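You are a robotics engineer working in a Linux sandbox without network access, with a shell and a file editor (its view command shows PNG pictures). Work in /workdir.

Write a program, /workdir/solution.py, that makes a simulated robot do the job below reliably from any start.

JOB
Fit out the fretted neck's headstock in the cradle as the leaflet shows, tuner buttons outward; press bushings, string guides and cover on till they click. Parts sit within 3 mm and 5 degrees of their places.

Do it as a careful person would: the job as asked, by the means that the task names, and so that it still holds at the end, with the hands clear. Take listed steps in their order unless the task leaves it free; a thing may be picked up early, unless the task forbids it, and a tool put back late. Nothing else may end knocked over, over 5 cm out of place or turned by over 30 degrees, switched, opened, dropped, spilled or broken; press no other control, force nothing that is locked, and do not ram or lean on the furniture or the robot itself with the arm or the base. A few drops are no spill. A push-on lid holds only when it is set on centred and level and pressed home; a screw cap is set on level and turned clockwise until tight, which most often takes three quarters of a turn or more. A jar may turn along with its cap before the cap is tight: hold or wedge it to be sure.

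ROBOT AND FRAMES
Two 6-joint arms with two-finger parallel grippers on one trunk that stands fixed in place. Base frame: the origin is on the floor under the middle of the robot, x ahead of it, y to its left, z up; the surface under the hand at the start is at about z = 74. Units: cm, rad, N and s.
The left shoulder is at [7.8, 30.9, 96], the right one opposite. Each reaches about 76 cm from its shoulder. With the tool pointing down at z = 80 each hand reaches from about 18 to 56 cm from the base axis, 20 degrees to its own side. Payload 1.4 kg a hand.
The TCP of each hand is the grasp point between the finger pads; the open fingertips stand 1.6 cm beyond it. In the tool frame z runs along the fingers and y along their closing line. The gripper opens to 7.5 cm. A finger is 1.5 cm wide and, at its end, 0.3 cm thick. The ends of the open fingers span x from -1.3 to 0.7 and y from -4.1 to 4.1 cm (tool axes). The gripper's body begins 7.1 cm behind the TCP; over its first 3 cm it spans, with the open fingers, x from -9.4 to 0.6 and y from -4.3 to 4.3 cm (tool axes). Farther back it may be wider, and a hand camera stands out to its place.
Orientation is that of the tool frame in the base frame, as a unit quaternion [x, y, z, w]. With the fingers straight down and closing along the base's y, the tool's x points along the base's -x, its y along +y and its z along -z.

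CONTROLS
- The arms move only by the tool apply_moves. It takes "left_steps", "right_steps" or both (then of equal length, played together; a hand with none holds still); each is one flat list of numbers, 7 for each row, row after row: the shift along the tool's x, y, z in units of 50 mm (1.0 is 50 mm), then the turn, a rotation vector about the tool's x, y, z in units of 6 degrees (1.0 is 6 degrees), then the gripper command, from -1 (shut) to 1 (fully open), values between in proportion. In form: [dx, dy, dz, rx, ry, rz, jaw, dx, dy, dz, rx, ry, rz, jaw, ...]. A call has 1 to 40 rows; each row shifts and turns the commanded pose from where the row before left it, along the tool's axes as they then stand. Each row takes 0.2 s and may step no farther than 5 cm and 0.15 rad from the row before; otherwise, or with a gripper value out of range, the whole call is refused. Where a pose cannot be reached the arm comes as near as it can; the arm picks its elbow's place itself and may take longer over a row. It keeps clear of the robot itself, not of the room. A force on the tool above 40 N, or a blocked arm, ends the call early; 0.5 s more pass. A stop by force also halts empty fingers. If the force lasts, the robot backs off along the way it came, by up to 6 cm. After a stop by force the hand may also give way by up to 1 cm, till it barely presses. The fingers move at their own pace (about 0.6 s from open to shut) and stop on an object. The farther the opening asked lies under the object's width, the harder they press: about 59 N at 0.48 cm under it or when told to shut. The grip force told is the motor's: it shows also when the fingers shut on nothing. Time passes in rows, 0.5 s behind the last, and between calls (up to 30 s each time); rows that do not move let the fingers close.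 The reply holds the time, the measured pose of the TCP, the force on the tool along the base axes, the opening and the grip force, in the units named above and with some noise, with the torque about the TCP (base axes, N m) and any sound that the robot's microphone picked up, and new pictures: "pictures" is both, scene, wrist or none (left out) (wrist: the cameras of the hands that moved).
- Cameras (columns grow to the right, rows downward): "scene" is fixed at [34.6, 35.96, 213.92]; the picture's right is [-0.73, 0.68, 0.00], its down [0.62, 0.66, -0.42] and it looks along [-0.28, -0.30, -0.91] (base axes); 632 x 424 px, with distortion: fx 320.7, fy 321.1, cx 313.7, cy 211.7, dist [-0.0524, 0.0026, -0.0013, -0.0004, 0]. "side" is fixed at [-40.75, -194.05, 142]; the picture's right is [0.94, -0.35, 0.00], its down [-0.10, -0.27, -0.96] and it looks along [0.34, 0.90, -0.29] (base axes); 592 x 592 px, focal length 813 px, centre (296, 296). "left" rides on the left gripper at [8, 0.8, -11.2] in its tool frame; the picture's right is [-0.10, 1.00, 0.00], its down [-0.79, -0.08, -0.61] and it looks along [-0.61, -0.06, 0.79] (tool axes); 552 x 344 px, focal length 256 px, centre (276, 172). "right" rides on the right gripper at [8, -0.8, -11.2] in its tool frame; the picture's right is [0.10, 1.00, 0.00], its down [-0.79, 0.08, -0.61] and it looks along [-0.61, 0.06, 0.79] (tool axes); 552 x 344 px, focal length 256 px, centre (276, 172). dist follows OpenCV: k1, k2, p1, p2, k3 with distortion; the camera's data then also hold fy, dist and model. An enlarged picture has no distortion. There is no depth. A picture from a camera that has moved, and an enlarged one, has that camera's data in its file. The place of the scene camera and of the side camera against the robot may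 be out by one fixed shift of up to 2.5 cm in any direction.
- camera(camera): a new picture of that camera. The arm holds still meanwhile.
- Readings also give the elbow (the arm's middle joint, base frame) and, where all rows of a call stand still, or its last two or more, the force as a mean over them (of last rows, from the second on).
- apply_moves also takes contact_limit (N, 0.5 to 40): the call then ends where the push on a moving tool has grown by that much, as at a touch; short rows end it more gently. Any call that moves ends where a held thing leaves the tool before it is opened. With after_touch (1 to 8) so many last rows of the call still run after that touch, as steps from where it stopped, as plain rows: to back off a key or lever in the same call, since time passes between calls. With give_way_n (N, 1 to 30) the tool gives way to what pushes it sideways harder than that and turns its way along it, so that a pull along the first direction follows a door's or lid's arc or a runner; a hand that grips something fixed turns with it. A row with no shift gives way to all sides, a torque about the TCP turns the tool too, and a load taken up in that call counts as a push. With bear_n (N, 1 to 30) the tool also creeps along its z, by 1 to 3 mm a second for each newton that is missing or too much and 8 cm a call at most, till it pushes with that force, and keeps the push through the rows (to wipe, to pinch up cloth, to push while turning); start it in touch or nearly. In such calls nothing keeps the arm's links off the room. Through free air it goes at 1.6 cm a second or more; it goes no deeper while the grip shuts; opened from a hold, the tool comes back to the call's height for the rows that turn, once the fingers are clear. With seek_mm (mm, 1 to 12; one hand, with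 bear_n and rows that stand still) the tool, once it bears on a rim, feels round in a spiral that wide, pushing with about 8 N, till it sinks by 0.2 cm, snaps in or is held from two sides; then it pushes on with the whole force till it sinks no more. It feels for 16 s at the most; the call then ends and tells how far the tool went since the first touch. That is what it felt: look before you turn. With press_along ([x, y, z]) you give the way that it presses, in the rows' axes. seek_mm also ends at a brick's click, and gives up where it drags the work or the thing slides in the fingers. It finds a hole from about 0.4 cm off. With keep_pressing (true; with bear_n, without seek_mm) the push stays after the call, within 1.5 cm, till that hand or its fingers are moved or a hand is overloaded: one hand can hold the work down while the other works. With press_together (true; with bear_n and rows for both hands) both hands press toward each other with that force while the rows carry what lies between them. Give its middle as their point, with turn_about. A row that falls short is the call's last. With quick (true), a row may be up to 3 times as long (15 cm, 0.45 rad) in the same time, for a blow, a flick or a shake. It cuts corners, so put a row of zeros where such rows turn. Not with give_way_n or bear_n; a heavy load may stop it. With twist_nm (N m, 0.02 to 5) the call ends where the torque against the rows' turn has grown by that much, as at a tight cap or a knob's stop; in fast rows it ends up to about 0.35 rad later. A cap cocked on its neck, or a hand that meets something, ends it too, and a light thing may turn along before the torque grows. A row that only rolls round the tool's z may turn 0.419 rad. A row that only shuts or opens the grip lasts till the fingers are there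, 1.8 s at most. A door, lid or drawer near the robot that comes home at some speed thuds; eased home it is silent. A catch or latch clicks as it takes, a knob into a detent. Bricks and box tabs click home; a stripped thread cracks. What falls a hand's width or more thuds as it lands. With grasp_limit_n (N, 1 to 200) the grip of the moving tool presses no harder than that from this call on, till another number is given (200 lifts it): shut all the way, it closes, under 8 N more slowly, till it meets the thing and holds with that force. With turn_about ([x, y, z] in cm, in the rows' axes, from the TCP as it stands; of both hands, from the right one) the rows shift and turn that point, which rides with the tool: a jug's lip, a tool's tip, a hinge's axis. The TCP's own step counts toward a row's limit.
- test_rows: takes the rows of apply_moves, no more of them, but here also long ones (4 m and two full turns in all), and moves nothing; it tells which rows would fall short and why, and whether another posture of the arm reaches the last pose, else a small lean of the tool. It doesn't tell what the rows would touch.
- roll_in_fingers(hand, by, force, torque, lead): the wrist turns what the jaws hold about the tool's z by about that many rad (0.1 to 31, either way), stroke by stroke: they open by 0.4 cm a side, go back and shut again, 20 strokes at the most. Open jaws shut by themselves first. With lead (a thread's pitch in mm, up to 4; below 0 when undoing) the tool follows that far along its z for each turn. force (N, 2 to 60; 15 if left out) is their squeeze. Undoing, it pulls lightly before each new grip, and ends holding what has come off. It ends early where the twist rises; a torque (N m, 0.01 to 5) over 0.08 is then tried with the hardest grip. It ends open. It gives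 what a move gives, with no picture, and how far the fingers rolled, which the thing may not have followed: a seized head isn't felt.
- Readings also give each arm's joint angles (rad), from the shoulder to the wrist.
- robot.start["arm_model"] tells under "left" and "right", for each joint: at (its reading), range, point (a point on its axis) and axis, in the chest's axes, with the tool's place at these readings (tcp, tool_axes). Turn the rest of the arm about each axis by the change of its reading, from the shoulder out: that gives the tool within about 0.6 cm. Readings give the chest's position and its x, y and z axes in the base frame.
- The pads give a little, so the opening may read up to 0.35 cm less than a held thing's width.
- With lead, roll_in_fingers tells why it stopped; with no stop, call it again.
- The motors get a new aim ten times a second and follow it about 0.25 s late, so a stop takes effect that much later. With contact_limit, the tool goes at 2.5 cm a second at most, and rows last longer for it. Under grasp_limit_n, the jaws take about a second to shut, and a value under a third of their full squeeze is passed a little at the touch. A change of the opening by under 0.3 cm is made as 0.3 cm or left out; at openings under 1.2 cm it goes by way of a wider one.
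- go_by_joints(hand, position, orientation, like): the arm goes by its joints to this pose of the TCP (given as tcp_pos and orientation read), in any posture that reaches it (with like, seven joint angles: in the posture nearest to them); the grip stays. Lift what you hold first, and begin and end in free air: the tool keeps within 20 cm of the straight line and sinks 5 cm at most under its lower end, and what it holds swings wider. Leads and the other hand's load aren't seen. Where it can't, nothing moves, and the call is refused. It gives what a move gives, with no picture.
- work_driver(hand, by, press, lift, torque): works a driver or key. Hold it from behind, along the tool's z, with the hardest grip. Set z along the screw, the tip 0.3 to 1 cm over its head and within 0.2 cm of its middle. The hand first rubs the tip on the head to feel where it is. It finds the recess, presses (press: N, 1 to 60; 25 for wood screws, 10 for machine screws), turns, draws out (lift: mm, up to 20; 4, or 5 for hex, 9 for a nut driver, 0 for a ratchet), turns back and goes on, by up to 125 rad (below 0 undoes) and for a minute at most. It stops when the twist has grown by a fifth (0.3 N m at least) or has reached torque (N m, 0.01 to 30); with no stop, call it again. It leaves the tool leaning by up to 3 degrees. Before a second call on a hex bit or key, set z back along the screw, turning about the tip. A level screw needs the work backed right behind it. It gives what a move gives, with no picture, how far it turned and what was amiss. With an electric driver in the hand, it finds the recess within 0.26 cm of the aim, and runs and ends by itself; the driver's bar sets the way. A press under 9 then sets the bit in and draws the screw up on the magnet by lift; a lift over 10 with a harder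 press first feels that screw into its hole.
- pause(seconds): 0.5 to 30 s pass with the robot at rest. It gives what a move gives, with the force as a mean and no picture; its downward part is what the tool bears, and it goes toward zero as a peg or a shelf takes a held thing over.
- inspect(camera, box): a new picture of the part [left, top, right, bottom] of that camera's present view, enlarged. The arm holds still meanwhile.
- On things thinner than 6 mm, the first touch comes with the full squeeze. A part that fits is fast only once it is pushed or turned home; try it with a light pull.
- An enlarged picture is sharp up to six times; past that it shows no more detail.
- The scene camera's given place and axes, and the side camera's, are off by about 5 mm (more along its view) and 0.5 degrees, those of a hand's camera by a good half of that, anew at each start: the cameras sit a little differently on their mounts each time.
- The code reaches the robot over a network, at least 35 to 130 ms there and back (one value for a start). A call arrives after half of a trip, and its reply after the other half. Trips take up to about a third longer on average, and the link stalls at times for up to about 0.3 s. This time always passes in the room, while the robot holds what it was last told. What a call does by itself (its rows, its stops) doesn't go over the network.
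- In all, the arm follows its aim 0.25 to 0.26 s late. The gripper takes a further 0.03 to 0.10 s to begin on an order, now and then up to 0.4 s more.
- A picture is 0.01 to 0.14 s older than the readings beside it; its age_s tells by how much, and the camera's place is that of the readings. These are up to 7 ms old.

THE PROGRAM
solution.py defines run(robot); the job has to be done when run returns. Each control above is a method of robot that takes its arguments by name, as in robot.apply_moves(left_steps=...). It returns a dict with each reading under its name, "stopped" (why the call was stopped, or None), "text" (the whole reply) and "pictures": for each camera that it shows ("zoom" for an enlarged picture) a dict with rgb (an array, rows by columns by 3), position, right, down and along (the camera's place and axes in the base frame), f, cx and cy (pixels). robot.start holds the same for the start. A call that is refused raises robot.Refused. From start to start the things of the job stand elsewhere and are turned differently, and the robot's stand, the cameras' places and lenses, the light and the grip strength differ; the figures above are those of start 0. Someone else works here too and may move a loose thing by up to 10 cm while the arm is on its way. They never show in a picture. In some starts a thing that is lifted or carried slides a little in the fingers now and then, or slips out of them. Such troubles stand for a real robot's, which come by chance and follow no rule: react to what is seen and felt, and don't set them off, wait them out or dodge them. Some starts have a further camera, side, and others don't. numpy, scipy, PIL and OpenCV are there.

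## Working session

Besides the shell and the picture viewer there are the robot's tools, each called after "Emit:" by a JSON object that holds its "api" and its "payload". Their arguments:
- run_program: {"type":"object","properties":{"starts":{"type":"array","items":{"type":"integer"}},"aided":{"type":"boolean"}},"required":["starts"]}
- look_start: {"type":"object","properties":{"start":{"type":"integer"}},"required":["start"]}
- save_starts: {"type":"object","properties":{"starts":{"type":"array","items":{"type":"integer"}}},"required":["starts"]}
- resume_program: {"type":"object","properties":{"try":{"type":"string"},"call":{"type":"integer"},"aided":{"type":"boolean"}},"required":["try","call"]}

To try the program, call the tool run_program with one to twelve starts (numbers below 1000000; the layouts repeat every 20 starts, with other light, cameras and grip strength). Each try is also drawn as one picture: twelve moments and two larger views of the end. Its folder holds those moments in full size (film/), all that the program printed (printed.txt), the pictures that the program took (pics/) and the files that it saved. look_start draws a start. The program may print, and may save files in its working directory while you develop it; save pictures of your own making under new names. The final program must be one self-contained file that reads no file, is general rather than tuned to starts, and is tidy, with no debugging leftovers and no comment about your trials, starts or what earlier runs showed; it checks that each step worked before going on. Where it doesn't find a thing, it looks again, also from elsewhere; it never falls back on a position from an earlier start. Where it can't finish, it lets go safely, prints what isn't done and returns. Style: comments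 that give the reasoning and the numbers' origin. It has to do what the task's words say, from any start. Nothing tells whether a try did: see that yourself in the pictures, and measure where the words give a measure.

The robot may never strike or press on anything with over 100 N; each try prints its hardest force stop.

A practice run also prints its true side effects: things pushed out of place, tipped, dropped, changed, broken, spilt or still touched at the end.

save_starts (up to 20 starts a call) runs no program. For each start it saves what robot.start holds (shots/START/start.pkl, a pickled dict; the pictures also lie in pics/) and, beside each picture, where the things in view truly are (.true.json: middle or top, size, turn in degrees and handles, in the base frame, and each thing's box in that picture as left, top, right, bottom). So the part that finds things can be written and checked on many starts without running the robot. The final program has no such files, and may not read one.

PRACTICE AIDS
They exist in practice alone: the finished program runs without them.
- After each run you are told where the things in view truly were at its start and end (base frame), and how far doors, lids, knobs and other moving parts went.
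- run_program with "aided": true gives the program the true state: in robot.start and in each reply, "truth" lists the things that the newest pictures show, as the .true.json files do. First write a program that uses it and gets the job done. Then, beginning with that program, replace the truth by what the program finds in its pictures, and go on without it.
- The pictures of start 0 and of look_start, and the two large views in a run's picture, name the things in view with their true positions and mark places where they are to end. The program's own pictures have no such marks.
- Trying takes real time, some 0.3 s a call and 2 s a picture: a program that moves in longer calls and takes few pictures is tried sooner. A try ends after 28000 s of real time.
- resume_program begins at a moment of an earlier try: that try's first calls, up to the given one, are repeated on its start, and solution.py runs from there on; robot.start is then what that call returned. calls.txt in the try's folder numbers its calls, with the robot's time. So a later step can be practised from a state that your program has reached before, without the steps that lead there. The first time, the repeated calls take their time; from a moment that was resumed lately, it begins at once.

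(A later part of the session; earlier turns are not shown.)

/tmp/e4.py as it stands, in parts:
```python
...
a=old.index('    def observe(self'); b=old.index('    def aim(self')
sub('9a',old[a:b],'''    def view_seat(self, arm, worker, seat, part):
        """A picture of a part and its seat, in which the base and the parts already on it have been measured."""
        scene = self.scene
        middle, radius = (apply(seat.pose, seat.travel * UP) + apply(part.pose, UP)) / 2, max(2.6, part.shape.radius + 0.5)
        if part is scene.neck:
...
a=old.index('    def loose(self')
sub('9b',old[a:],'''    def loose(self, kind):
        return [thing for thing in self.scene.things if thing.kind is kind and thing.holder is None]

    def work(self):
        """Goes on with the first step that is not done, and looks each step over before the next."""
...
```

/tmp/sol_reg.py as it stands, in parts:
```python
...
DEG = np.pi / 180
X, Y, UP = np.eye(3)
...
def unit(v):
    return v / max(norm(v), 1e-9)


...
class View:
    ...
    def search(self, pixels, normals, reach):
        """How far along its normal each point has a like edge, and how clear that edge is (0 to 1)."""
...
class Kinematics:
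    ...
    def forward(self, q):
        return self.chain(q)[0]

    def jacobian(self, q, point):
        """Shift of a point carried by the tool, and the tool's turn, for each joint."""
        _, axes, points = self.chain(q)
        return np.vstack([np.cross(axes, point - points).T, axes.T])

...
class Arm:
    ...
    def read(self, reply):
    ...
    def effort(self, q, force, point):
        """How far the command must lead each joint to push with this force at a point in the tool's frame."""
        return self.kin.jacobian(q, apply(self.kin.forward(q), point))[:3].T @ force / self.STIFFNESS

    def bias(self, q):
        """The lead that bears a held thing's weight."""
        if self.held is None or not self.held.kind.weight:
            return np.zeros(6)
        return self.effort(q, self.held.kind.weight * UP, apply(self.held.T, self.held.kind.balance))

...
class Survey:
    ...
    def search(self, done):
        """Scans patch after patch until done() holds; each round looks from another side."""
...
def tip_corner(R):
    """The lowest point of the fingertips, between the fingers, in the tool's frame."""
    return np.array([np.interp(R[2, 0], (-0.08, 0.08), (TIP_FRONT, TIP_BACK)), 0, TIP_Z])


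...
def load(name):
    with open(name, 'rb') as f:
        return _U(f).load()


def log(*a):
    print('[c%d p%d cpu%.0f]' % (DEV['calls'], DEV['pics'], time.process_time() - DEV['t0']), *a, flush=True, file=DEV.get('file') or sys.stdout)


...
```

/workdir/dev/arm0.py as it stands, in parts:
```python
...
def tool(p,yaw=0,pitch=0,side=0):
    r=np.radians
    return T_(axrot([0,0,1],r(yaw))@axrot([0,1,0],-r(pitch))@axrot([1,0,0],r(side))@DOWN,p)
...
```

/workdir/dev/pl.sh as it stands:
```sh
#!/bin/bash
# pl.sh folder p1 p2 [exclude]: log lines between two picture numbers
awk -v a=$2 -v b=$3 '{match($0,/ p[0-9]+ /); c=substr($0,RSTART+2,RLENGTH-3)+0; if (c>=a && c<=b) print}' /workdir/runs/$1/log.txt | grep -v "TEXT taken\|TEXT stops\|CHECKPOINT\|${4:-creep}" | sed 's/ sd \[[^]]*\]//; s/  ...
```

```bash
cd /workdir/dev && ./pl.sh 024_start106 433 446 | cut -c1-140; ./pl.sh 024_start112 167 176 observe | grep creep; cat ins.py | head -30; python3 ins.py 024 | tail -22
```

```text
1330 p433 sound G [-1.9 1.2] 0.55 xy [0.009 -0.003] h 0.046 tilt 0.3 TRUTH G [46.6, -5.2, 78.6] yaw 112.0 tilt 0
1330 p433 CHECK G done
1330 p433 REVIEW G
1330 p433 seats DDDDDDDDDDDDDDD--
1330 p433 PLAN cover [47.3 15.8 76.2] left cost 3.2 hold 0 yaw -74 pitch 30 open 2.9 seat [-5.3 0. 0.7]
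1331 p433 grip left 2.90 -> 2.91
1334 p434 confirm [47.27 15.87 76.21] in tool [1.76 -0.17 4.52] TRUTH truss rod cover [47.4, 16.0, 76.1] yaw 106.0 tilt 13
1337 p434 move left [47.17 16.22 78.72] lean30 miss [0.01 0.14 -0.09] in 3
1338 p435 confirm [47.28 15.88 76.21] in tool [0.73 -0.01 2.32] TRUTH truss rod cover [47.4, 16.0, 76.1] yaw 106.0 tilt 13
1339 p435 move left [47.18 16.23 77.7 ] lean30 miss [-0.02 0.16 -0.08] in 1
1340 p436 confirm [47.27 15.87 76.19] in tool [0.24 -0.01 1.53] TRUTH truss rod cover [47.4, 16.0, 76.1] yaw 106.0 tilt 13
1346 p437 confirm [47.27 15.87 76.19] in tool [0.42 0.07 1.46] TRUTH truss rod cover [47.4, 16.0, 76.1] yaw 106.0 tilt 13
1347 p437 grip left 0.00 -> 1.81
1348 p437 move left [47.12 16.26 79.15] lean30 miss [-0.07 0.01 -0.09] in 1
1349 p438 held [0.29 0. 1.36] tilt 4.5
1349 p438 SETBACK the cover cannot be set down as it is held
1349 p438 RECOVER None
1351 p438 move left [47.03 16.24 82.05] lean30 miss [-0.04 0.04 -0.06] in 1
1354 p439 held [0.31 0. 1.37] tilt 2.3
1356 p439 move left [27.83 -7.72 76.59] lean32 miss [-0.05 0.07 0.01] in 2
1358 p439 push 0.5 0 [0.2 16.8 3. -19.8 0.1 0.2] got [-1.5 5.3 16.9 -31.5 -0.7 -0.7] tcp [0.018 0.088 -0.378] in 2
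1358 p439 let go
1359 p439 grip left 3.31 -> 3.30
1360 p439 move left [28.08 -7.4 78.59] lean32 miss [-0.08 0.03 0.07] in 1
1364 p440 follow_up block [46.45 13.71 73.98]
1364 p440 REVIEW cover
1370 p442 sound cover [-5.3 0. ] 0.33 xy [0. 0.] h 0.000 tilt 0.0 TRUTH B [45.4, -7.1, 78.3] yaw -115.0 tilt 0
1370 p442 seats DDDDDDDDDDDDDDD--
1370 p442 PLAN cover [27.9 -8. 74.8] right cost 1.0 hold 0 yaw -240 pitch 5 open 2.9 seat [-5.3 0. 0.7]
1371 p442 grip right 2.90 -> 2.86
1373 p442 rejoin left centre [4. -17. 3. -10. -1. 1.] lag [-3. -25. 15. -14. -15. -4.]
1377 p443 confirm [27.69 -7.93 74.8 ] in tool [0.22 -0. 4.92] TRUTH truss rod cover [28.1, -7.9, 74.6] yaw 121.0 tilt 0
1379 p443 move right [27.67 -7.9 77.26] lean5 miss [-0.06 0.04 -0.05] in 2
1380 p444 confirm [27.7 -7.95 74.81] in tool [0.37 -0.15 2.29] TRUTH truss rod cover [28.1, -7.9, 74.6] yaw 121.0 tilt 0
1381 p444 move right [27.68 -7.91 76.24] lean5 miss [-0.06 -0.01 -0.04] in 1
1382 p445 confirm [27.68 -7.95 74.82] in tool [0.18 -0.12 1.33] TRUTH truss rod cover [28.1, -7.9, 74.6] yaw 121.0 tilt 0
1385 p446 confirm [27.67 -7.93 74.82] in tool [0.14 -0.09 1.33] TRUTH truss rod cover [28.1, -7.9, 74.6] yaw 121.0 tilt 0
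1386 p446 grip right 0.00 -> 1.79
1387 p446 move right [27.6 -7.97 77.67] lean5 miss [0.02 0.05 -0.06] in 1
466 p167 creep [0. 0. 0. -23.3 1.9 -2.8] got [-1.1 0.8 -5.4 2.4 -0.1 -3.4] tcp [0.096 -0.05 0.087] in 8 left [0. 0. 0. -20.6 0.6 0.1]
476 p169 creep [0. 0. 0. -23.7 2.5 -0.8] got [-2.8 0.7 -4. 0.4 -1.1 -3. ] tcp [0.096 -0.107 0.067] in 8 left [0. 0. 0. -21.9 -0.1 0.3]
486 p171 creep [0. 0. 0. -24.2 2. -0.2] got [0.6 0.2 -3.8 -0.1 1.1 -0.8] tcp [0.114 -0.006 0.08 ] in 8 left [0. 0. 0. -19.9 1.6 1.2]
496 p173 creep [0. 0. 0. -23.3 1.9 0.6] got [-0.2 0.4 -1.2 -1.7 0.2 -0.3] tcp [0.064 -0.011 0.012] in 8 left [0. 0. 0. -20.6 1.6 1.2]
506 p175 creep [0. 0. 0. -23.3 1.7 0.2] got [0.7 -0.4 0. -1.4 0.4 1. ] tcp [0.031 0.026 0.012] in 8 left [0. 0. 0. -21.6 2.4 0.1]
import re,glob,sys,numpy as np,collections
by=collections.defaultdict(list)
for f in sorted(glob.glob('/workdir/runs/%s_start*/log.txt'%sys.argv[1])):
    kind=None
    for l in open(f):
        m=re.search(r'PLAN .* hold (-?\d) yaw (-?\d+) pitch (-?\d+)',l)
        if m: hold,pitch=int(m.group(1)),int(m.group(3))
        m=re.search(r'p(\d+) cpu\d+\] INSERT ([a-z ]+) \[',l)
        if m: kind=m.group(2); n=0; one=0; p=m.group(1); w=0; sl=0
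        if kind:
            n+='observe' in l; one+='ONE-EYED' in l; w+='watch from' in l; sl+='SLIDE' in l
            if 'let go' in l or 'RECOVER' in l:
                by[kind].append((n,one,w,sl,'let go' in l,hold,pitch,f.split('start')[1].split('/')[0]+':'+p)); kind=None
for k,v in by.items():
    print(k,len(v),'observes pct',np.percentile([x[0] for x in v],[10,50,90,100]),'failed',sum(not x[4] for x in v),'one-eyed',sum(x[1]>0 for x in v))
    print('    ',' '.join('%s/n%d/w%d/h%d/p%d%s%s'%(x[7],x[0],x[2],x[5],x[6],'' if x[4] else '/FAIL','/SLIDE'*x[3]) for x in v if x[0]>14 or not x[4] or x[3] or k in sys.argv[2:]))
machine head 72 observes pct [4.  5.  6.9 8. ] failed 0 one-eyed 0
     
neck 13 observes pct [ 8.  11.  18.4 20. ] failed 0 one-eyed 0
     111:183/n19/w1/h1/p-25 112:163/n20/w1/h0/p5 112:219/n16/w1/h0/p5
bushing 72 observes pct [5.  6.  7.9 9. ] failed 0 one-eyed 3
     104:273/n7/w1/h0/p35/SLIDE 110:212/n6/w1/h0/p20/SLIDE
string guide 23 observes pct [6. 7. 8. 9.] failed 0 one-eyed 4
     100:375/n7/w1/h0/p-35/SLIDE
cover 10 observes pct [4.9 6.  7.1 8. ] failed 0 one-eyed 0
     
nut 10 observes pct [ 6.  11.  17.2 19. ] failed 0 one-eyed 0
     104:489/n19/w1/h0/p35 108:479/n17/w1/h0/p35 112:614/n15/w1/h0/p15 119:497/n17/w1/h0/p30
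```

```bash
cd /workdir/dev && cat /tmp/r.py; cat > /tmp/x.py <<'E'
from data import *
np.set_printoptions(precision=1,suppress=True,linewidth=170)
for st,ps in ((112,(160,163,165,167,169,175,183,185,191,221,223)),(111,(180,183,185,187,191,195,199,203))):
  for p in ps:
    d=load('/workdir/runs/024_start%d/snap/%03d.pkl'%(st,p)); a=d['scene'].arms[1]
    print(st,p,'held',bool(a.held),'q',a.q/DEG,'lag',(a.aim-a.q)*1e3,'bias',a.bias(a.q)*1e3,'ctr',a.centre*1e3,'band',a.band*1e3,'pulse4',a.pulse[:,3], a.reply['right_contact_force'])
E
python3 - < /tmp/x.py; ./pl.sh 024_start111 183 205 XXXX | grep -v "held\|TEXT" | sed 's/TRUTH.*//' | head -40
```

```text
import sys; sys.path.insert(0,'/workdir/dev')
from data import *
np.set_printoptions(precision=3, suppress=True, linewidth=170)
f=open('/workdir/runs/%s/replies.pkl'%sys.argv[1],'rb'); a,b=int(sys.argv[2]),int(sys.argv[3]); side=sys.argv[4]
while True:
    try: n,name,kw,r=pickle.load(f)
    except EOFError: break
    if a<=n<=b and name in('apply_moves','go_by_joints'):
        rows=np.reshape(kw.get(side+'_steps',[0]*7),(-1,7))
        print(n,name,len(rows),'sum',(rows[:,:3].sum(0)*5).round(2),(rows[:,3:6].sum(0)*6).round(1),'tcp',r[side+'_tcp_pos'],'F',r[side+'_contact_force'],'q',r[side+'_joint angles'],r['stopped'], [l for l in r['text'].split('\n') if not l.startswith(('left_','right_','chest','time_s','stops so'))])
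112 160 held False q [-32.9  17.4 133.8  13.5  87.4  58.4] lag [ 1.3  0.4 -7.5 -0.7  1.4  1. ] bias [0. 0. 0. 0. 0. 0.] ctr [-0.3 -5.5 -0.4 -1.1 -1.3 -1. ] band [ 9.8 23.7 16.9 16.8 16.7 16.6] pulse4 [1.6 1.6] [2.1, -0.1, 0.2]
112 163 held True q [-32.3  20.7 132.7  11.6  87.3  59. ] lag [ -1.3 -23.2 -14.6 -20.4 -17.7   3.3] bias [  0.  -15.8 -10.8  -8.  -18.7   4.6] ctr [-0.3 -5.5 -0.4 -1.1 -1.3 -1. ] band [ 9.8 23.7 16.9 16.8 16.7 16.6] pulse4 [1.6 1.6] [1.3, -0.9, -6.4]
112 165 held True q [-3.3 35.1 92.7 37.3 95.3 86.2] lag [ -0.1 -21.  -23.5 -32.6 -16.1   5.4] bias [  0.  -23.6 -15.5 -12.1 -12.1   4.7] ctr [ 0.1 -3.3 -2.4 -7.8 -2.2 -0.3] band [10.2 24.2 18.9 10.2 15.8 17.3] pulse4 [1.6 1.6] [-1.0, 0.0, -4.7]
112 167 held True q [-3.2 36.4 94.2 34.5 94.7 86.6] lag [ -1.6 -20.6 -22.4 -22.6 -11.1   1.5] bias [  0.  -23.6 -15.3 -12.2 -12.5   4.7] ctr [0. 0. 0. 0. 0. 0.] band [10.2 25.6 18.9 14.1 15.8 17.3] pulse4 [1.6 1.6] [3.0, 0.2, -3.7]
112 169 held True q [-3.2 36.4 94.2 34.6 94.7 86.5] lag [ -1.7 -22.9 -19.7 -12.2 -11.8   4.2] bias [  0.  -23.6 -15.2 -12.1 -12.5   4.7] ctr [0. 0. 0. 0. 0. 0.] band [10.2 25.6 18.9 14.1 15.8 17.3] pulse4 [2.8 1.6] [-1.8, -1.0, -4.2]
112 175 held True q [-3.2 36.3 94.2 34.5 94.7 86.4] lag [ -0.9 -22.9 -18.1 -11.8 -11.6   6.2] bias [  0.  -23.6 -15.3 -12.2 -12.4   4.7] ctr [0. 0. 0. 0. 0. 0.] band [10.2 25.6 18.9 14.1 15.8 17.3] pulse4 [3.  1.6] [2.1, -0.2, -4.3]
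112 183 held True q [-2.8 36.9 94.  34.3 95.5 86.9] lag [ -0.  -29.8 -17.9 -21.4   3.1   2.3] bias [  0.  -23.7 -15.2 -12.1 -11.4   4.6] ctr [ 0.   0.   0.  -1.5  5.9  0. ] band [10.2 25.6 18.9 15.6 21.7 17.3] pulse4 [3.  1.6] [2.4, 0.3, -4.7]
112 185 held True q [-2.7 36.7 94.  34.1 96.3 86.8] lag [ -0.4 -23.3 -15.7 -12.9  -2.6   5.6] bias [  0.  -23.7 -15.3 -12.4 -10.6   4.7] ctr [ 0.   0.   0.  -1.5  5.9  0. ] band [10.2 25.6 18.9 15.6 21.7 17.3] pulse4 [3.  1.6] [2.2, -0.6, -5.1]
112 191 held True q [-2.6 36.7 94.2 33.6 96.3 86.9] lag [ -0.6 -23.8 -15.4 -12.3  -4.8   3.9] bias [  0.  -23.8 -15.4 -12.7 -10.5   4.8] ctr [ 0.   0.   0.  -1.5  5.9  0. ] band [10.2 25.6 18.9 15.6 21.7 17.3] pulse4 [3.  1.6] [2.3, -0.2, -5.1]
112 221 held True q [  5.8  35.9  92.   36.4  88.6 -85.5] lag [ -2.8 -33.9  -9.5 -21.2  13.2  -3.5] bias [  0.  -24.  -15.7 -12.8  15.6  -4.8] ctr [ 0.  -6.5  0.  -6.4  0.   0. ] band [ 9.  33.4 18.9 23.8 21.4 18.5] pulse4 [1.6 1.4] [4.5, 0.2, -5.6]
112 223 held True q [  5.8  36.7  92.6  34.9  88.6 -85.1] lag [ -2.1 -31.2  -9.4 -27.7  13.9  -7.9] bias [  0.  -24.  -15.6 -12.8  15.8  -4.9] ctr [ 0.  -6.5 -1.6 -7.7  0.   0. ] band [ 9.  33.4 17.2 25.1 21.4 18.5] pulse4 [1.6 1.4] [0.2, 0.0, -4.8]
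111 180 held False q [ 22.8  22.6 150.2  16.1 112.8 -67.2] lag [ 6.2 -1.  -5.7 -0.6  2.   5.5] bias [0. 0. 0. 0. 0. 0.] ctr [ 2.8 -7.  -2.   2.1  0.2  4.2] band [11.  24.4 16.3 16.5 22.1 16. ] pulse4 [1.4 1.1] [-0.9, -1.2, -0.4]
111 183 held True q [ 22.8  17.8 149.3  20.1 112.7 -67.3] lag [ 2.3 -7.2  3.2 19.2 39.2  4.2] bias [ 0.  -8.  -3.7  8.6 40.3 -0.5] ctr [ 2.8 -7.  -2.   2.1  0.2  4.2] band [11.  24.4 16.3 16.5 22.1 16. ] pulse4 [1.4 1.1] [2.5, 2.4, -5.1]
111 185 held True q [ 23.9  40.7  91.6  57.1 111.6 -62.4] lag [  0.6 -16.8  -8.2  23.8  46.   -4.4] bias [  0.  -18.1  -8.9  11.   38.1  -0.4] ctr [ 2.9 -1.8  0.8  7.4  0.2  3.1] band [11.1 22.1 16.8 15.2 22.1 14.9] pulse4 [1.4 1.1] [-4.1, -1.4, -5.2]
111 187 held True q [ 23.6  42.3  91.9  56.5 111.6 -62.6] lag [  2.3 -18.2 -14.2  26.7  40.    1.4] bias [  0.  -17.9  -8.5  11.8  38.   -0.1] ctr [ 2.9 -1.8  0.8 10.7  0.2  3.1] band [11.1 22.1 16.8 18.6 22.1 14.9] pulse4 [1.4 1.1] [-3.2, -1.4, -5.2]
111 191 held True q [ 23.7  43.3  91.8  55.9 111.8 -62.4] lag [  2.7 -19.1  -6.7  21.6  37.6   2.3] bias [  0.  -17.9  -8.3  12.1  38.2  -0. ] ctr [ 2.9 -1.8  0.8 10.7  0.2  3.1] band [11.1 22.1 16.8 18.6 22.1 14.9] pulse4 [1.  1.3] [-0.9, -1.5, -4.1]
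111 195 held True q [ 23.8  44.7  93.1  52.2 111.8 -62.6] lag [  2.2 -19.4  -6.3  21.5  38.6   2.9] bias [  0.  -18.1  -8.2  11.3  38.3  -0.3] ctr [ 2.9 -1.8  0.8 10.7  0.2  3.1] band [11.1 22.1 16.8 18.6 22.1 14.9] pulse4 [1.  1.3] [-0.4, -0.8, -4.9]
111 199 held True q [ 23.7  45.6  92.4  52.3 111.9 -62.6] lag [  3.  -18.   -6.8  21.3  38.4   4.4] bias [  0.  -18.1  -8.   11.6  38.4  -0.2] ctr [ 2.9 -1.8  0.8 10.7  0.2  3.1] band [11.1 22.1 16.8 18.6 22.1 14.9] pulse4 [1.  1.3] [-0.9, -0.1, -4.1]
111 203 held True q [ 24.1  46.2  91.9  53.  112.6 -62.2] lag [  3.1 -17.6  -7.5  21.8  38.1   2.8] bias [  0.  -18.   -7.9  12.1  39.1  -0.1] ctr [ 2.9 -1.8  0.8 10.7  0.2  3.1] band [11.1 22.1 16.8 18.6 22.1 14.9] pulse4 [1.  1.3] [0.9, 0.4, -4.4]
489 p183 INSERT neck [0. 0. 3.1]
494 p183 move right [42.43 -24.04 83.25] lean25 miss [0.02 0.16 -0.06] in 1
496 p183 watch from [21.9 10.9 92.8] worker eye [43.1 -26.9 96.7] [42.45 -23.88 83.19] lean24
498 p185 failed MH left s0.33 n33 z0.5
498 p185 observe xy [0.063 0.365] h 4.141 tilt 1.2 turn 0.1 
502 p185 move right [42.42 -24.09 82.33] lean25 miss [-0.06 -0.04 -0.18] in 4
504 p187 observe xy [-0.116 0.031] h 2.862 tilt 0.1 
512 p187 creep [0. 0. 0. -8.3 4. 0.6] got [2.6 1.1 -1.1 -8.7 5.2 2.8] tcp [0.18 0.107 -0.027] in 8 left [0. 0. 0. 2. 1.7 0.8]
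514 p189 observe xy [0.105 0.086] h 2.884 tilt 0.6 turn 0.1 
516 p189 push 2.0 0 [0. 13.1 0. -0. 0. -0. ] got [-1.9 15.7 0.7 -2.9 0.2 -0.5] tcp [-0.152 -0.149 -0.557] in 2
518 p191 observe xy [-0.062 -0.017] h 2.159 tilt 0.3 turn 0.1 
520 p191 push 4.0 0.0 [-1.1 18.4 10. -35.1 -0.7 -4.1] got [-1.3 13.6 8.6 -39.2 -1.1 -9. ] tcp [0.321 0.107 -0.836] in 2
522 p193 observe xy [0.066 0.121] h 1.525 tilt 0.4 turn 0.3 
524 p193 push 4.0 0.0 [-0.8 18.2 6.5 -14.9 -0.1 5.1] got [2.1 10.4 14. -26.8 -1.3 4.1] tcp [-0.121 0.035 -0.735] in 2
526 p195 observe xy [0.028 0.111] h 0.871 tilt 0.7 turn 0.1 
531 p195 push 4.0 0.0 [-1.1 23.3 -4.6 -6.2 1.3 1.5] got [-3.3 12. -4.4 -5.7 0.5 0.6] tcp [0.084 -0.075 -0.371] in 5
533 p197 observe xy [0.143 0.089] h 0.540 tilt 0.7 
538 p197 push 4.0 0.0 [0.7 14.9 -2. -0.7 2.5 1.8] got [0.5 5.2 -7.7 7.8 2. -0.5] tcp [0.035 -0.015 -0.002] in 5
540 p199 observe xy [0.146 0.098] h 0.559 tilt 0.6 turn 0.1 
545 p199 push 4.0 0.008 [1.6 12.2 3.2 -5.9 4.7 3.9] got [7.2 0.3 5.2 -5.9 12.8 7.3] tcp [-0.041 0.074 -0.002] in 5
547 p201 observe xy [0.111 0.108] h 0.552 tilt 0.9 turn 0.1 
551 p201 push 4.0 0.016 [-1. 19.1 -8.6 6.2 -0.3 0.7] got [-1.1 10.9 -17. 19. 0.5 -0.1] tcp [0.024 -0.02 -0.008] in 4
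553 p203 observe xy [0.135 0.1 ] h 0.558 tilt 0.4 turn 0.1 
554 p203 move right [42.58 -23.94 80.08] lean26 miss [-0.08 -0.06 -0.24] in 1
555 p203 move right [42.42 -24.02 80.3 ] lean26 miss [0.06 0.08 -0.46] in 1
557 p205 observe xy [0.065 0.082] h 0.587 tilt 0.3 
565 p205 creep [0. -2.8 0. 4.4 4. 0.2] got [-3.4 -0.4 2.4 -2.3 1. -3.4] tcp [0.008 -0.146 -0.03 ] in 8 left [0. -3. 0. 2.4 -0.1 -1.1]
```

```bash
cd /workdir/dev && ./pl.sh 024_start104 489 531 XXXX | grep -v "held\|TEXT" | sed 's/TRUTH slotted bone nut//; s/TRUTH B.*//' | cut -c1-125 | head -70
```

```text
1470 p489 INSERT nut [-9.3 0. 1.9]
1476 p489 watch from [40.7 15.8 85.7] worker eye [44.9 -8.6 87. ] [57.91 -7.68 82.87] lean34
1478 p491 observe xy [-0.376 0.062] h 1.847 tilt 1.2 turn 0.5  [57.6, -7.5, 81.4] yaw -90.0 tilt 1
1479 p491 move right [58.22 -7.68 81.94] lean36 miss [0.01 -0.07 0.11] in 1
1481 p493 observe xy [-0.051 0.004] h 0.992 tilt 0.1 turn 0.3  [57.9, -7.6, 80.6] yaw -89.0 tilt 1
1483 p493 creep [0. 0. 0. -9.2 -0.1 -6. ] got [1.5 2.1 -3.6 -6.6 2.9 -9.5] tcp [0.197 0.065 0.075] in 2 left [0. 0. 0. 0.9 -0
1485 p495 observe xy [0.126 0.002] h 1.084 tilt 0.6 turn 0.2  [58.1, -7.6, 80.6] yaw -89.0 tilt 1
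1487 p495 creep [0. 0. 0. -1.8 -1.6 5.2] got [0.4 0.3 -0.9 -0.2 -1.5 2.9] tcp [0.017 0.062 0.018] in 2 left [0. 0. 0. -0.3 0.
1489 p497 observe xy [0.129 0.052] h 1.090 tilt 0.6 turn 0.1  [58.1, -7.5, 80.7] yaw -89.0 tilt 1
1492 p497 push 2.0 0 [0. 16.3 0. -0. 0. 0. ] got [0.1 13.5 -1.1 -0.6 -0.3 0.3] tcp [-0.127 -0.066 -0.7 ] in 3
1494 p499 observe xy [-0.043 -0.002] h 0.392 tilt 0.2 turn 0.4  [57.9, -7.6, 79.9] yaw -89.0 tilt 1
1499 p499 push 2.0 0.008 [0. 3.5 0. -0. 0. 0. ] got [-0.7 2.8 0. -1.9 -0.3 -0. ] tcp [0.035 -0.102 -0.137] in 5
1501 p501 observe xy [-0.035 -0.009] h 0.237 tilt 0.3 turn 0.2  [57.9, -7.6, 79.8] yaw -89.0 tilt 1
1506 p501 push 4.0 0.0 [-0.3 11.1 -9.2 3.2 0.5 4.2] got [0. 3.4 -6.9 4.7 1.1 1.9] tcp [0.075 -0.037 0.005] in 5
1508 p503 observe xy [-0.008 -0.004] h 0.236 tilt 0.5 turn 0.1  [57.9, -7.6, 79.8] yaw -89.0 tilt 1
1510 p503 push 4.0 0.008 [-1.7 -0.2 16.1 -21.2 -4.6 3.5] got [-3.6 -6.8 18.6 -28.2 -4.2 0.7] tcp [0.226 -0.105 0.013] in 2
1512 p505 observe xy [0.245 -0.007] h 0.242 tilt 1.0  [58.2, -7.6, 79.8] yaw -89.0 tilt 1
1514 p505 push 4.0 0.016 [2.2 12.5 -16.9 23. 0.9 1.9] got [2.5 7. -18. 22. 0.4 2.4] tcp [-0.082 0.024 0. ] in 2
1516 p507 observe xy [0.164 -0.014] h 0.261 tilt 0.3  [58.1, -7.6, 79.8] yaw -89.0 tilt 1
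1517 p507 move right [58.43 -7.7 81.58] lean35 miss [-0.01 -0.01 -0.05] in 1
1518 p507 move right [58.28 -7.69 81.63] lean35 miss [-0.11 -0.04 -0.19] in 1
1520 p509 observe xy [-0.159 -0.009] h 0.404 tilt 0.4 turn 0.6  [57.8, -7.6, 79.9] yaw -89.0 tilt 1
1526 p509 creep [0. 0. 0. -9. 5.5 8.4] got [-1.5 -0.3 -0.5 -9. -0.7 7.7] tcp [0.224 0.036 0.121] in 6 left [0. 0. 0. 0.3 0.6 
1528 p511 observe xy [0.083 0.134] h 0.504 tilt 1.0 turn 0.2  [58.0, -7.4, 80.1] yaw -89.0 tilt 1
1530 p511 creep [0. 0. 0. 1.5 3.2 -6. ] got [-0.3 -0.8 0.9 0.4 1.9 -7. ] tcp [0.002 -0.089 0.017] in 2 left [0. 0. 0. 0.5 0.2
1532 p513 observe xy [0.095 0.017] h 0.498 tilt 0.2 turn 0.3  [58.0, -7.5, 80.1] yaw -89.0 tilt 1
1537 p513 push 2.0 0 [0. 10.3 0. -0. -0. -0. ] got [0. 6.3 -0.6 0.1 0.7 -0.8] tcp [-0.048 -0.082 -0.32 ] in 5
1539 p515 observe xy [0.044 -0.026] h 0.235 tilt 0.2 turn 0.3  [58.0, -7.6, 79.8] yaw -89.0 tilt 1
1545 p515 push 2.0 0.008 [0. 5.3 0. -0. -0. -0. ] got [0.6 0.3 -0.1 -1.3 0.9 -0.5] tcp [0.027 -0.006 0. ] in 6
1547 p517 observe xy [0.098 -0.002] h 0.225 tilt 0.5 turn 0.3  [58.0, -7.6, 79.8] yaw -89.0 tilt 1
1553 p517 push 2.0 0.016 [0. 4.6 0. 0. -0. -0. ] got [0.7 1.4 -0.8 -4.4 2.5 -0.3] tcp [0.092 0.01 -0.003] in 6
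1555 p519 observe xy [0.203 -0.004] h 0.234 tilt 0.3 turn 0.3  [58.1, -7.6, 79.8] yaw -89.0 tilt 1
1563 p519 creep [0. -0. 0. 8.9 -5.6 -2.2] got [-1.2 -2.3 1.6 0.9 -3.2 -0.6] tcp [-0.02 -0.065 0.053] in 8 left [0. -0. 0. 7. 
1565 p521 observe xy [0.151 -0.001] h 0.236 tilt 0.6 turn 0.2  [58.1, -7.6, 79.8] yaw -89.0 tilt 1
1573 p521 creep [0. -0. 0. 6.7 -3.9 -1.1] got [0.4 -0.4 -0.1 2.1 -1.7 0.3] tcp [-0.046 -0.007 0.007] in 8 left [0. -0. 0. 4.4
1575 p523 observe xy [0.09 -0.001] h 0.238 tilt 0.6  [58.0, -7.6, 79.8] yaw -89.0 tilt 1
1580 p523 creep [0. -0. 0. 4.1 -2.1 0.5] got [0.6 -0.7 0.7 1.6 -0.2 -0.2] tcp [-0.053 -0.005 0.002] in 5 left [0. -0. 0. 1.4 
1582 p525 observe xy [0.06 0.002] h 0.239 tilt 0.6  [58.0, -7.6, 79.8] yaw -89.0 tilt 1
1586 p525 creep [0. -0. 0. 2.8 -1.3 0.3] got [-0.1 -0.8 0.9 0.5 0.2 -0.2] tcp [-0.028 -0.027 0.01 ] in 4 left [0. -0. 0. 1.1 
1588 p527 observe xy [0.024 0.001] h 0.240 tilt 0.6  [57.9, -7.6, 79.8] yaw -89.0 tilt 1
1588 p527 let go
1589 p527 grip right 1.97 -> 1.97
1590 p527 move right [58.35 -7.68 83.51] lean35 miss [-0.14 -0.11 -0.06] in 1
1592 p529 sound nut [-9.3 0. ] 0.76 xy [0.025 0.004] h 0.032 tilt 1.1 turn 0.4  [57.9, -7.6, 79.6] yaw -89.0 tilt 0
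1592 p529 CHECK nut done
1592 p529 REVIEW nut
1598 p531 sound nut [-9.3 0. ] 0.80 xy [0.057 0.001] h 0.022 tilt 0.4 turn 0.7  [57.9, -7.6, 79.6] yaw -89.0 tilt 0
1598 p531 seats DDDDDDDDDDDDDDDDD
```

```bash
cd /workdir/dev && cat > /tmp/x.py <<'E'
from data import *
import re
np.set_printoptions(precision=0,suppress=True,linewidth=170)
for folder in sorted(glob.glob('/workdir/runs/02[24]_start*')):
    L=open(folder+'/log.txt').read()
    m=re.search(r'p(\d+) cpu\d+\] INSERT neck',L)
    if not m: continue
    p=int(m[1])
    try:
        a0=load(folder+'/snap/%03d.pkl'%(p-2))['scene'].arms; S=load(folder+'/snap/%03d.pkl'%(p+4))['scene']
    except Exception as e: print(folder,e); continue
    for i,a in enumerate(S.arms):
        if a.held: print(folder[-12:],'bias',a.bias(a.q)[1:5]*1e3,'dctr',(a.centre-a0[i].centre)[1:5]*1e3,'band',a.band[1:5]*1e3,'before',a0[i].band[1:5]*1e3)
E
python3 - < /tmp/x.py
```

```text
022_start101 bias [-27. -15.  -8.  16.] dctr [  2.   0. -12.   1.] band [30. 21. 17. 15.] before [27. 21. 14. 14.]
022_start102 bias [-27. -16. -11.  15.] dctr [  1.  -2. -12.   1.] band [27. 21. 18. 19.] before [23. 19. 18. 17.]
022_start103 bias [-24. -15. -11. -10.] dctr [ -1.   0. -11.  -0.] band [25. 18. 18. 13.] before [24. 19. 16. 14.]
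022_start104 bias [-26. -15.  -9.  16.] dctr [ 2. -3. -6.  2.] band [30. 23. 13. 19.] before [26. 20. 16. 17.]
022_start105 bias [-18.  -9.  11.  40.] dctr [4. 4. 9. 2.] band [22. 17. 19. 17.] before [16. 19. 17. 18.]
022_start107 bias [-19. -14. -12. -14.] dctr [ 2.  2. -5. -4.] band [24. 18. 16. 14.] before [22. 21. 21. 16.]
022_start113 bias [-27. -16. -12.  16.] dctr [  0.   1. -10.   2.] band [29. 22. 16. 19.] before [25. 19. 18. 17.]
022_start115 bias [-21. -10.  12.  37.] dctr [-1.  5. 16. 11.] band [27. 15. 18. 24.] before [20. 18. 18. 16.]
022_start117 bias [-23. -11.   6.  46.] dctr [ 3. -5.  8.  5.] band [30. 20. 16. 20.] before [28. 16. 15. 19.]
022_start118 bias [-24. -15.  -9.  19.] dctr [ 1.  1. -6.  3.] band [27. 18. 17. 22.] before [26. 15. 17. 19.]
024_start100 bias [-20.  -9.   9.  45.] dctr [ 5.  9.  4. 10.] band [28. 16. 15. 26.] before [27. 14. 10. 18.]
024_start104 bias [-26. -15.  -9.  16.] dctr [  3.  -2. -14.   2.] band [30. 23. 18. 18.] before [27. 21. 17. 17.]
024_start106 bias [-20.  -9.  10.  45.] dctr [ 6.  6. 14. 10.] band [24. 17. 24. 27.] before [29. 17. 21. 20.]
024_start107 bias [-18.  -9.   7.  47.] dctr [5. 1. 1. 1.] band [27. 14. 18. 14.] before [24. 15. 17. 14.]
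024_start108 bias [-21.  -9.  12.  39.] dctr [ 1.  3.  9. 10.] band [25. 19. 21. 23.] before [21. 20. 18. 16.]
024_start109 bias [-21.  -9.  13.  37.] dctr [5. 5. 6. 9.] band [23. 14. 27. 25.] before [16. 17. 18. 16.]
024_start110 bias [-24. -15. -11. -10.] dctr [  1.   4. -15.  -3.] band [30. 23. 21. 15.] before [21. 20. 17. 16.]
024_start111 bias [-18.  -8.  12.  38.] dctr [5. 3. 9. 0.] band [22. 17. 19. 22.] before [24. 16. 17. 22.]
024_start112 bias [-24. -15. -12. -12.] dctr [6. 0. 1. 1.] band [26. 19. 14. 16.] before [24. 17. 17. 17.]
024_start114 bias [-25. -16. -11.  17.] dctr [  3.  -0. -11.   3.] band [28. 18. 14. 18.] before [24. 18. 16. 15.]
024_start116 bias [-27. -16. -13.  15.] dctr [ -1.   4. -10.   2.] band [28. 20. 14. 14.] before [24. 16. 14. 12.]
024_start119 bias [-27. -17. -17. -12.] dctr [ -2.   2. -15.   0.] band [28. 16. 17. 16.] before [26. 18. 15. 16.]
```

```bash
cd /workdir/dev && cat > /tmp/x.py <<'E'
from data import *
import re
np.set_printoptions(precision=1,suppress=True,linewidth=170)
for folder in sorted(glob.glob('/workdir/runs/024_start*'))[:6]:
    D={0:[],1:[]}
    for f in sorted(glob.glob(folder+'/snap/*.pkl'))[20:330:2]:
        d=load(f); a=d['arm']; r=a.reply
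        if a.side+'_moment' not in r: continue
        J=a.kin.jacobian(a.q,a.kin.forward(a.q)[:3,3])
        tau=J[:3].T@np.array(r[a.side+'_contact_force'])/100+J[3:].T@np.array(r[a.side+'_moment'])
        D[a.side=='right'].append(np.r_[a.aim-a.q,tau,a.held is d['scene'].neck])
    for k,v in D.items():
        v=np.array(v); 
        print(folder[-3:],k,len(v),'slope',np.array([-np.polyfit(v[:,j],v[:,6+j],1)[0] for j in range(6)]),'corr',np.array([100*np.corrcoef(v[:,j],v[:,6+j])[0,1] for j in range(6)]).round(), 'neck tau/lag',(-v[v[:,12]>0,6:12].mean(0)/v[v[:,12]>0,:6].mean(0)) if v[:,12].any() else '')
E
python3 - < /tmp/x.py
```

```text
100 0 95 slope [-13.6 -23.1  87.  -53.1  16.9  -1.4] corr [ 15.  26. -58.  41. -54.   7.] neck tau/lag 
100 1 60 slope [ 27.7  -1.4  33.4 -16.2   3.9  -0.5] corr [-15.   2. -32.  24. -27.   2.] neck tau/lag 
104 0 96 slope [-0.4 48.3  2.8 -3.6 -0.1  2.2] corr [  0. -36.  -2.   4.   0. -16.] neck tau/lag 
104 1 59 slope [ 36.3  33.9  42.4 -20.7 -12.1   5.8] corr [-36. -77. -39.  57.  36. -39.] neck tau/lag 
106 0 77 slope [-13.    0.2  28.7 -19.3   3.    1.8] corr [ 13.  -0. -19.  16. -10.  -9.] neck tau/lag 
106 1 78 slope [ 24.4  60.6  74.  -14.3   9.6   4.5] corr [-25. -65. -64.  28. -81. -27.] neck tau/lag [25.7 97.4 46.7 11.2  9.7 24.7]
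107 0 72 slope [-27.7  -9.1  55.3  -5.8  -0.2   1.5] corr [ 20.  10. -25.   4.   0.  -9.] neck tau/lag 
107 1 83 slope [-11.8  26.   54.1 -29.5  10.6   3.1] corr [ 10. -28. -43.  21. -89. -16.] neck tau/lag [-46.7 104.3 167.2  99.5  10.3   9.5]
108 0 108 slope [ -0.9 -29.7  39.4   0.3   3.4   6.6] corr [  1.  22. -21.  -0.  -9. -33.] neck tau/lag 
108 1 47 slope [-0.8 21.6  9.6 -8.7 -2.7  8.5] corr [  1. -32.  -8.   7.  15. -34.] neck tau/lag 
109 0 91 slope [ 34.9 -18.1  37.8 -19.3   5.3   1.1] corr [-18.  22. -29.  17. -11.  -3.] neck tau/lag 
109 1 64 slope [166.1 106.4  40.7  -7.4   8.7   4.7] corr [-46. -77. -27.  17. -69. -23.] neck tau/lag [  552.2    96.4   371.4   -18.2    10.  -1430.9]
```

```bash
cd /workdir/dev && cat > /tmp/x.py <<'E'
from data import *
import re
np.set_printoptions(precision=1,suppress=True,linewidth=170)
rows=[]
for folder in sorted(glob.glob('/workdir/runs/024_start*')):
    for l in open(folder+'/log.txt'):
        m=re.search(r'p(\d+) cpu\d+\]\s+bear (\d+) got \[(.*?)\] tcp \[(.*?)\].* F (\[.*?\])',l)
        if not m: continue
        d=load(folder+'/snap/%03d.pkl'%int(m[1])); a=d['arm']
        lead=a.effort(a.q,-float(m[2])*UP,tip_corner(a.tool))*1e3
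        rad=unit((a.tool[:3,3]-a.foot)*[1,1,0]); t=np.array(m[4].split(),float); F=np.array(eval(m[5]))
        rows.append([float(m[2]),*lead,*np.array(m[3].split(),float),t@rad*10,t[2]*10,F@rad,F[2]])
rows=np.array(rows)
for f in (14,20,25,30,35):
    r=rows[rows[:,0]==f]
    for name,sel in (('j4 lead>0',r[:,4]>10),('j4 lead<0',r[:,4]<-10)):
        if sel.any(): print(f,name,sel.sum(),'lead',r[sel,1:7].mean(0),'got',r[sel,7:13].mean(0),'radial,z mm, Frad,Fz',r[sel,13:].mean(0),'sd rad',r[sel,13].std().round(2))
E
python3 - < /tmp/x.py; python3 prs.py 024 | tail -12
```

```text
14 j4 lead>0 87 lead [ 0.  98.6 58.8 49.7  2.5 -1. ] got [ 0.1  2.2  4.6 -4.5  0.3 -0.3] radial,z mm, Frad,Fz [-0.3 -1.7 -3.   6.8] sd rad 0.38
14 j4 lead<0 6 lead [  0.   77.9  41.7 -12.    0.4   0. ] got [-0.6  2.9  2.2 -2.7 -0.3  0. ] radial,z mm, Frad,Fz [-0.4 -1.4 -1.1  6.3] sd rad 0.26
20 j4 lead>0 60 lead [  0.  138.2  81.7  62.2   4.   -1.6] got [ 0.2  1.8  3.1 -4.2  0.2 -0.2] radial,z mm, Frad,Fz [-0.2 -1.6 -2.6  9.2] sd rad 0.25
20 j4 lead<0 8 lead [  0.  112.3  59.9 -16.4 -10.7   0.3] got [ 0.2  2.2  2.5 -4.7 -0.8 -0.2] radial,z mm, Frad,Fz [-0.  -1.6 -2.4  8.1] sd rad 0.25
25 j4 lead>0 2 lead [  0.  159.9  90.4  32.3   8.1  -2. ] got [-0.6  2.  -0.3 -1.1 -0.1  0.2] radial,z mm, Frad,Fz [ 0.1 -0.8 -0.2 10.8] sd rad 0.04
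string guide 23
[[ 0.04 -0.63  0.04 -0.63  0.02 -0.42  1.    1.   10.  ]
 [ 0.05 -0.5   0.05 -0.5   0.03 -0.31  1.    1.   15.  ]
 [ 0.07 -0.32  0.07 -0.32  0.06 -0.23  1.    1.   25.  ]
 [ 0.14 -0.2   0.14 -0.2   0.12 -0.21  1.    1.   35.  ]
 [ 0.19 -0.13  0.19 -0.13  0.16 -0.19  2.    1.   35.  ]]
cover 10
[[ 0.05 -0.57  0.05 -0.57  0.03 -0.36  1.    1.    4.  ]
 [ 0.05 -0.51  0.05 -0.51  0.03 -0.31  1.    1.    8.5 ]
 [ 0.12 -0.39  0.12 -0.4   0.06 -0.26  1.    1.   28.  ]
 [ 0.17 -0.22  0.2  -0.27  0.11 -0.23  2.    1.   35.  ]
 [ 0.19 -0.21  0.27 -0.22  0.19 -0.23  2.    1.   35.  ]]
```

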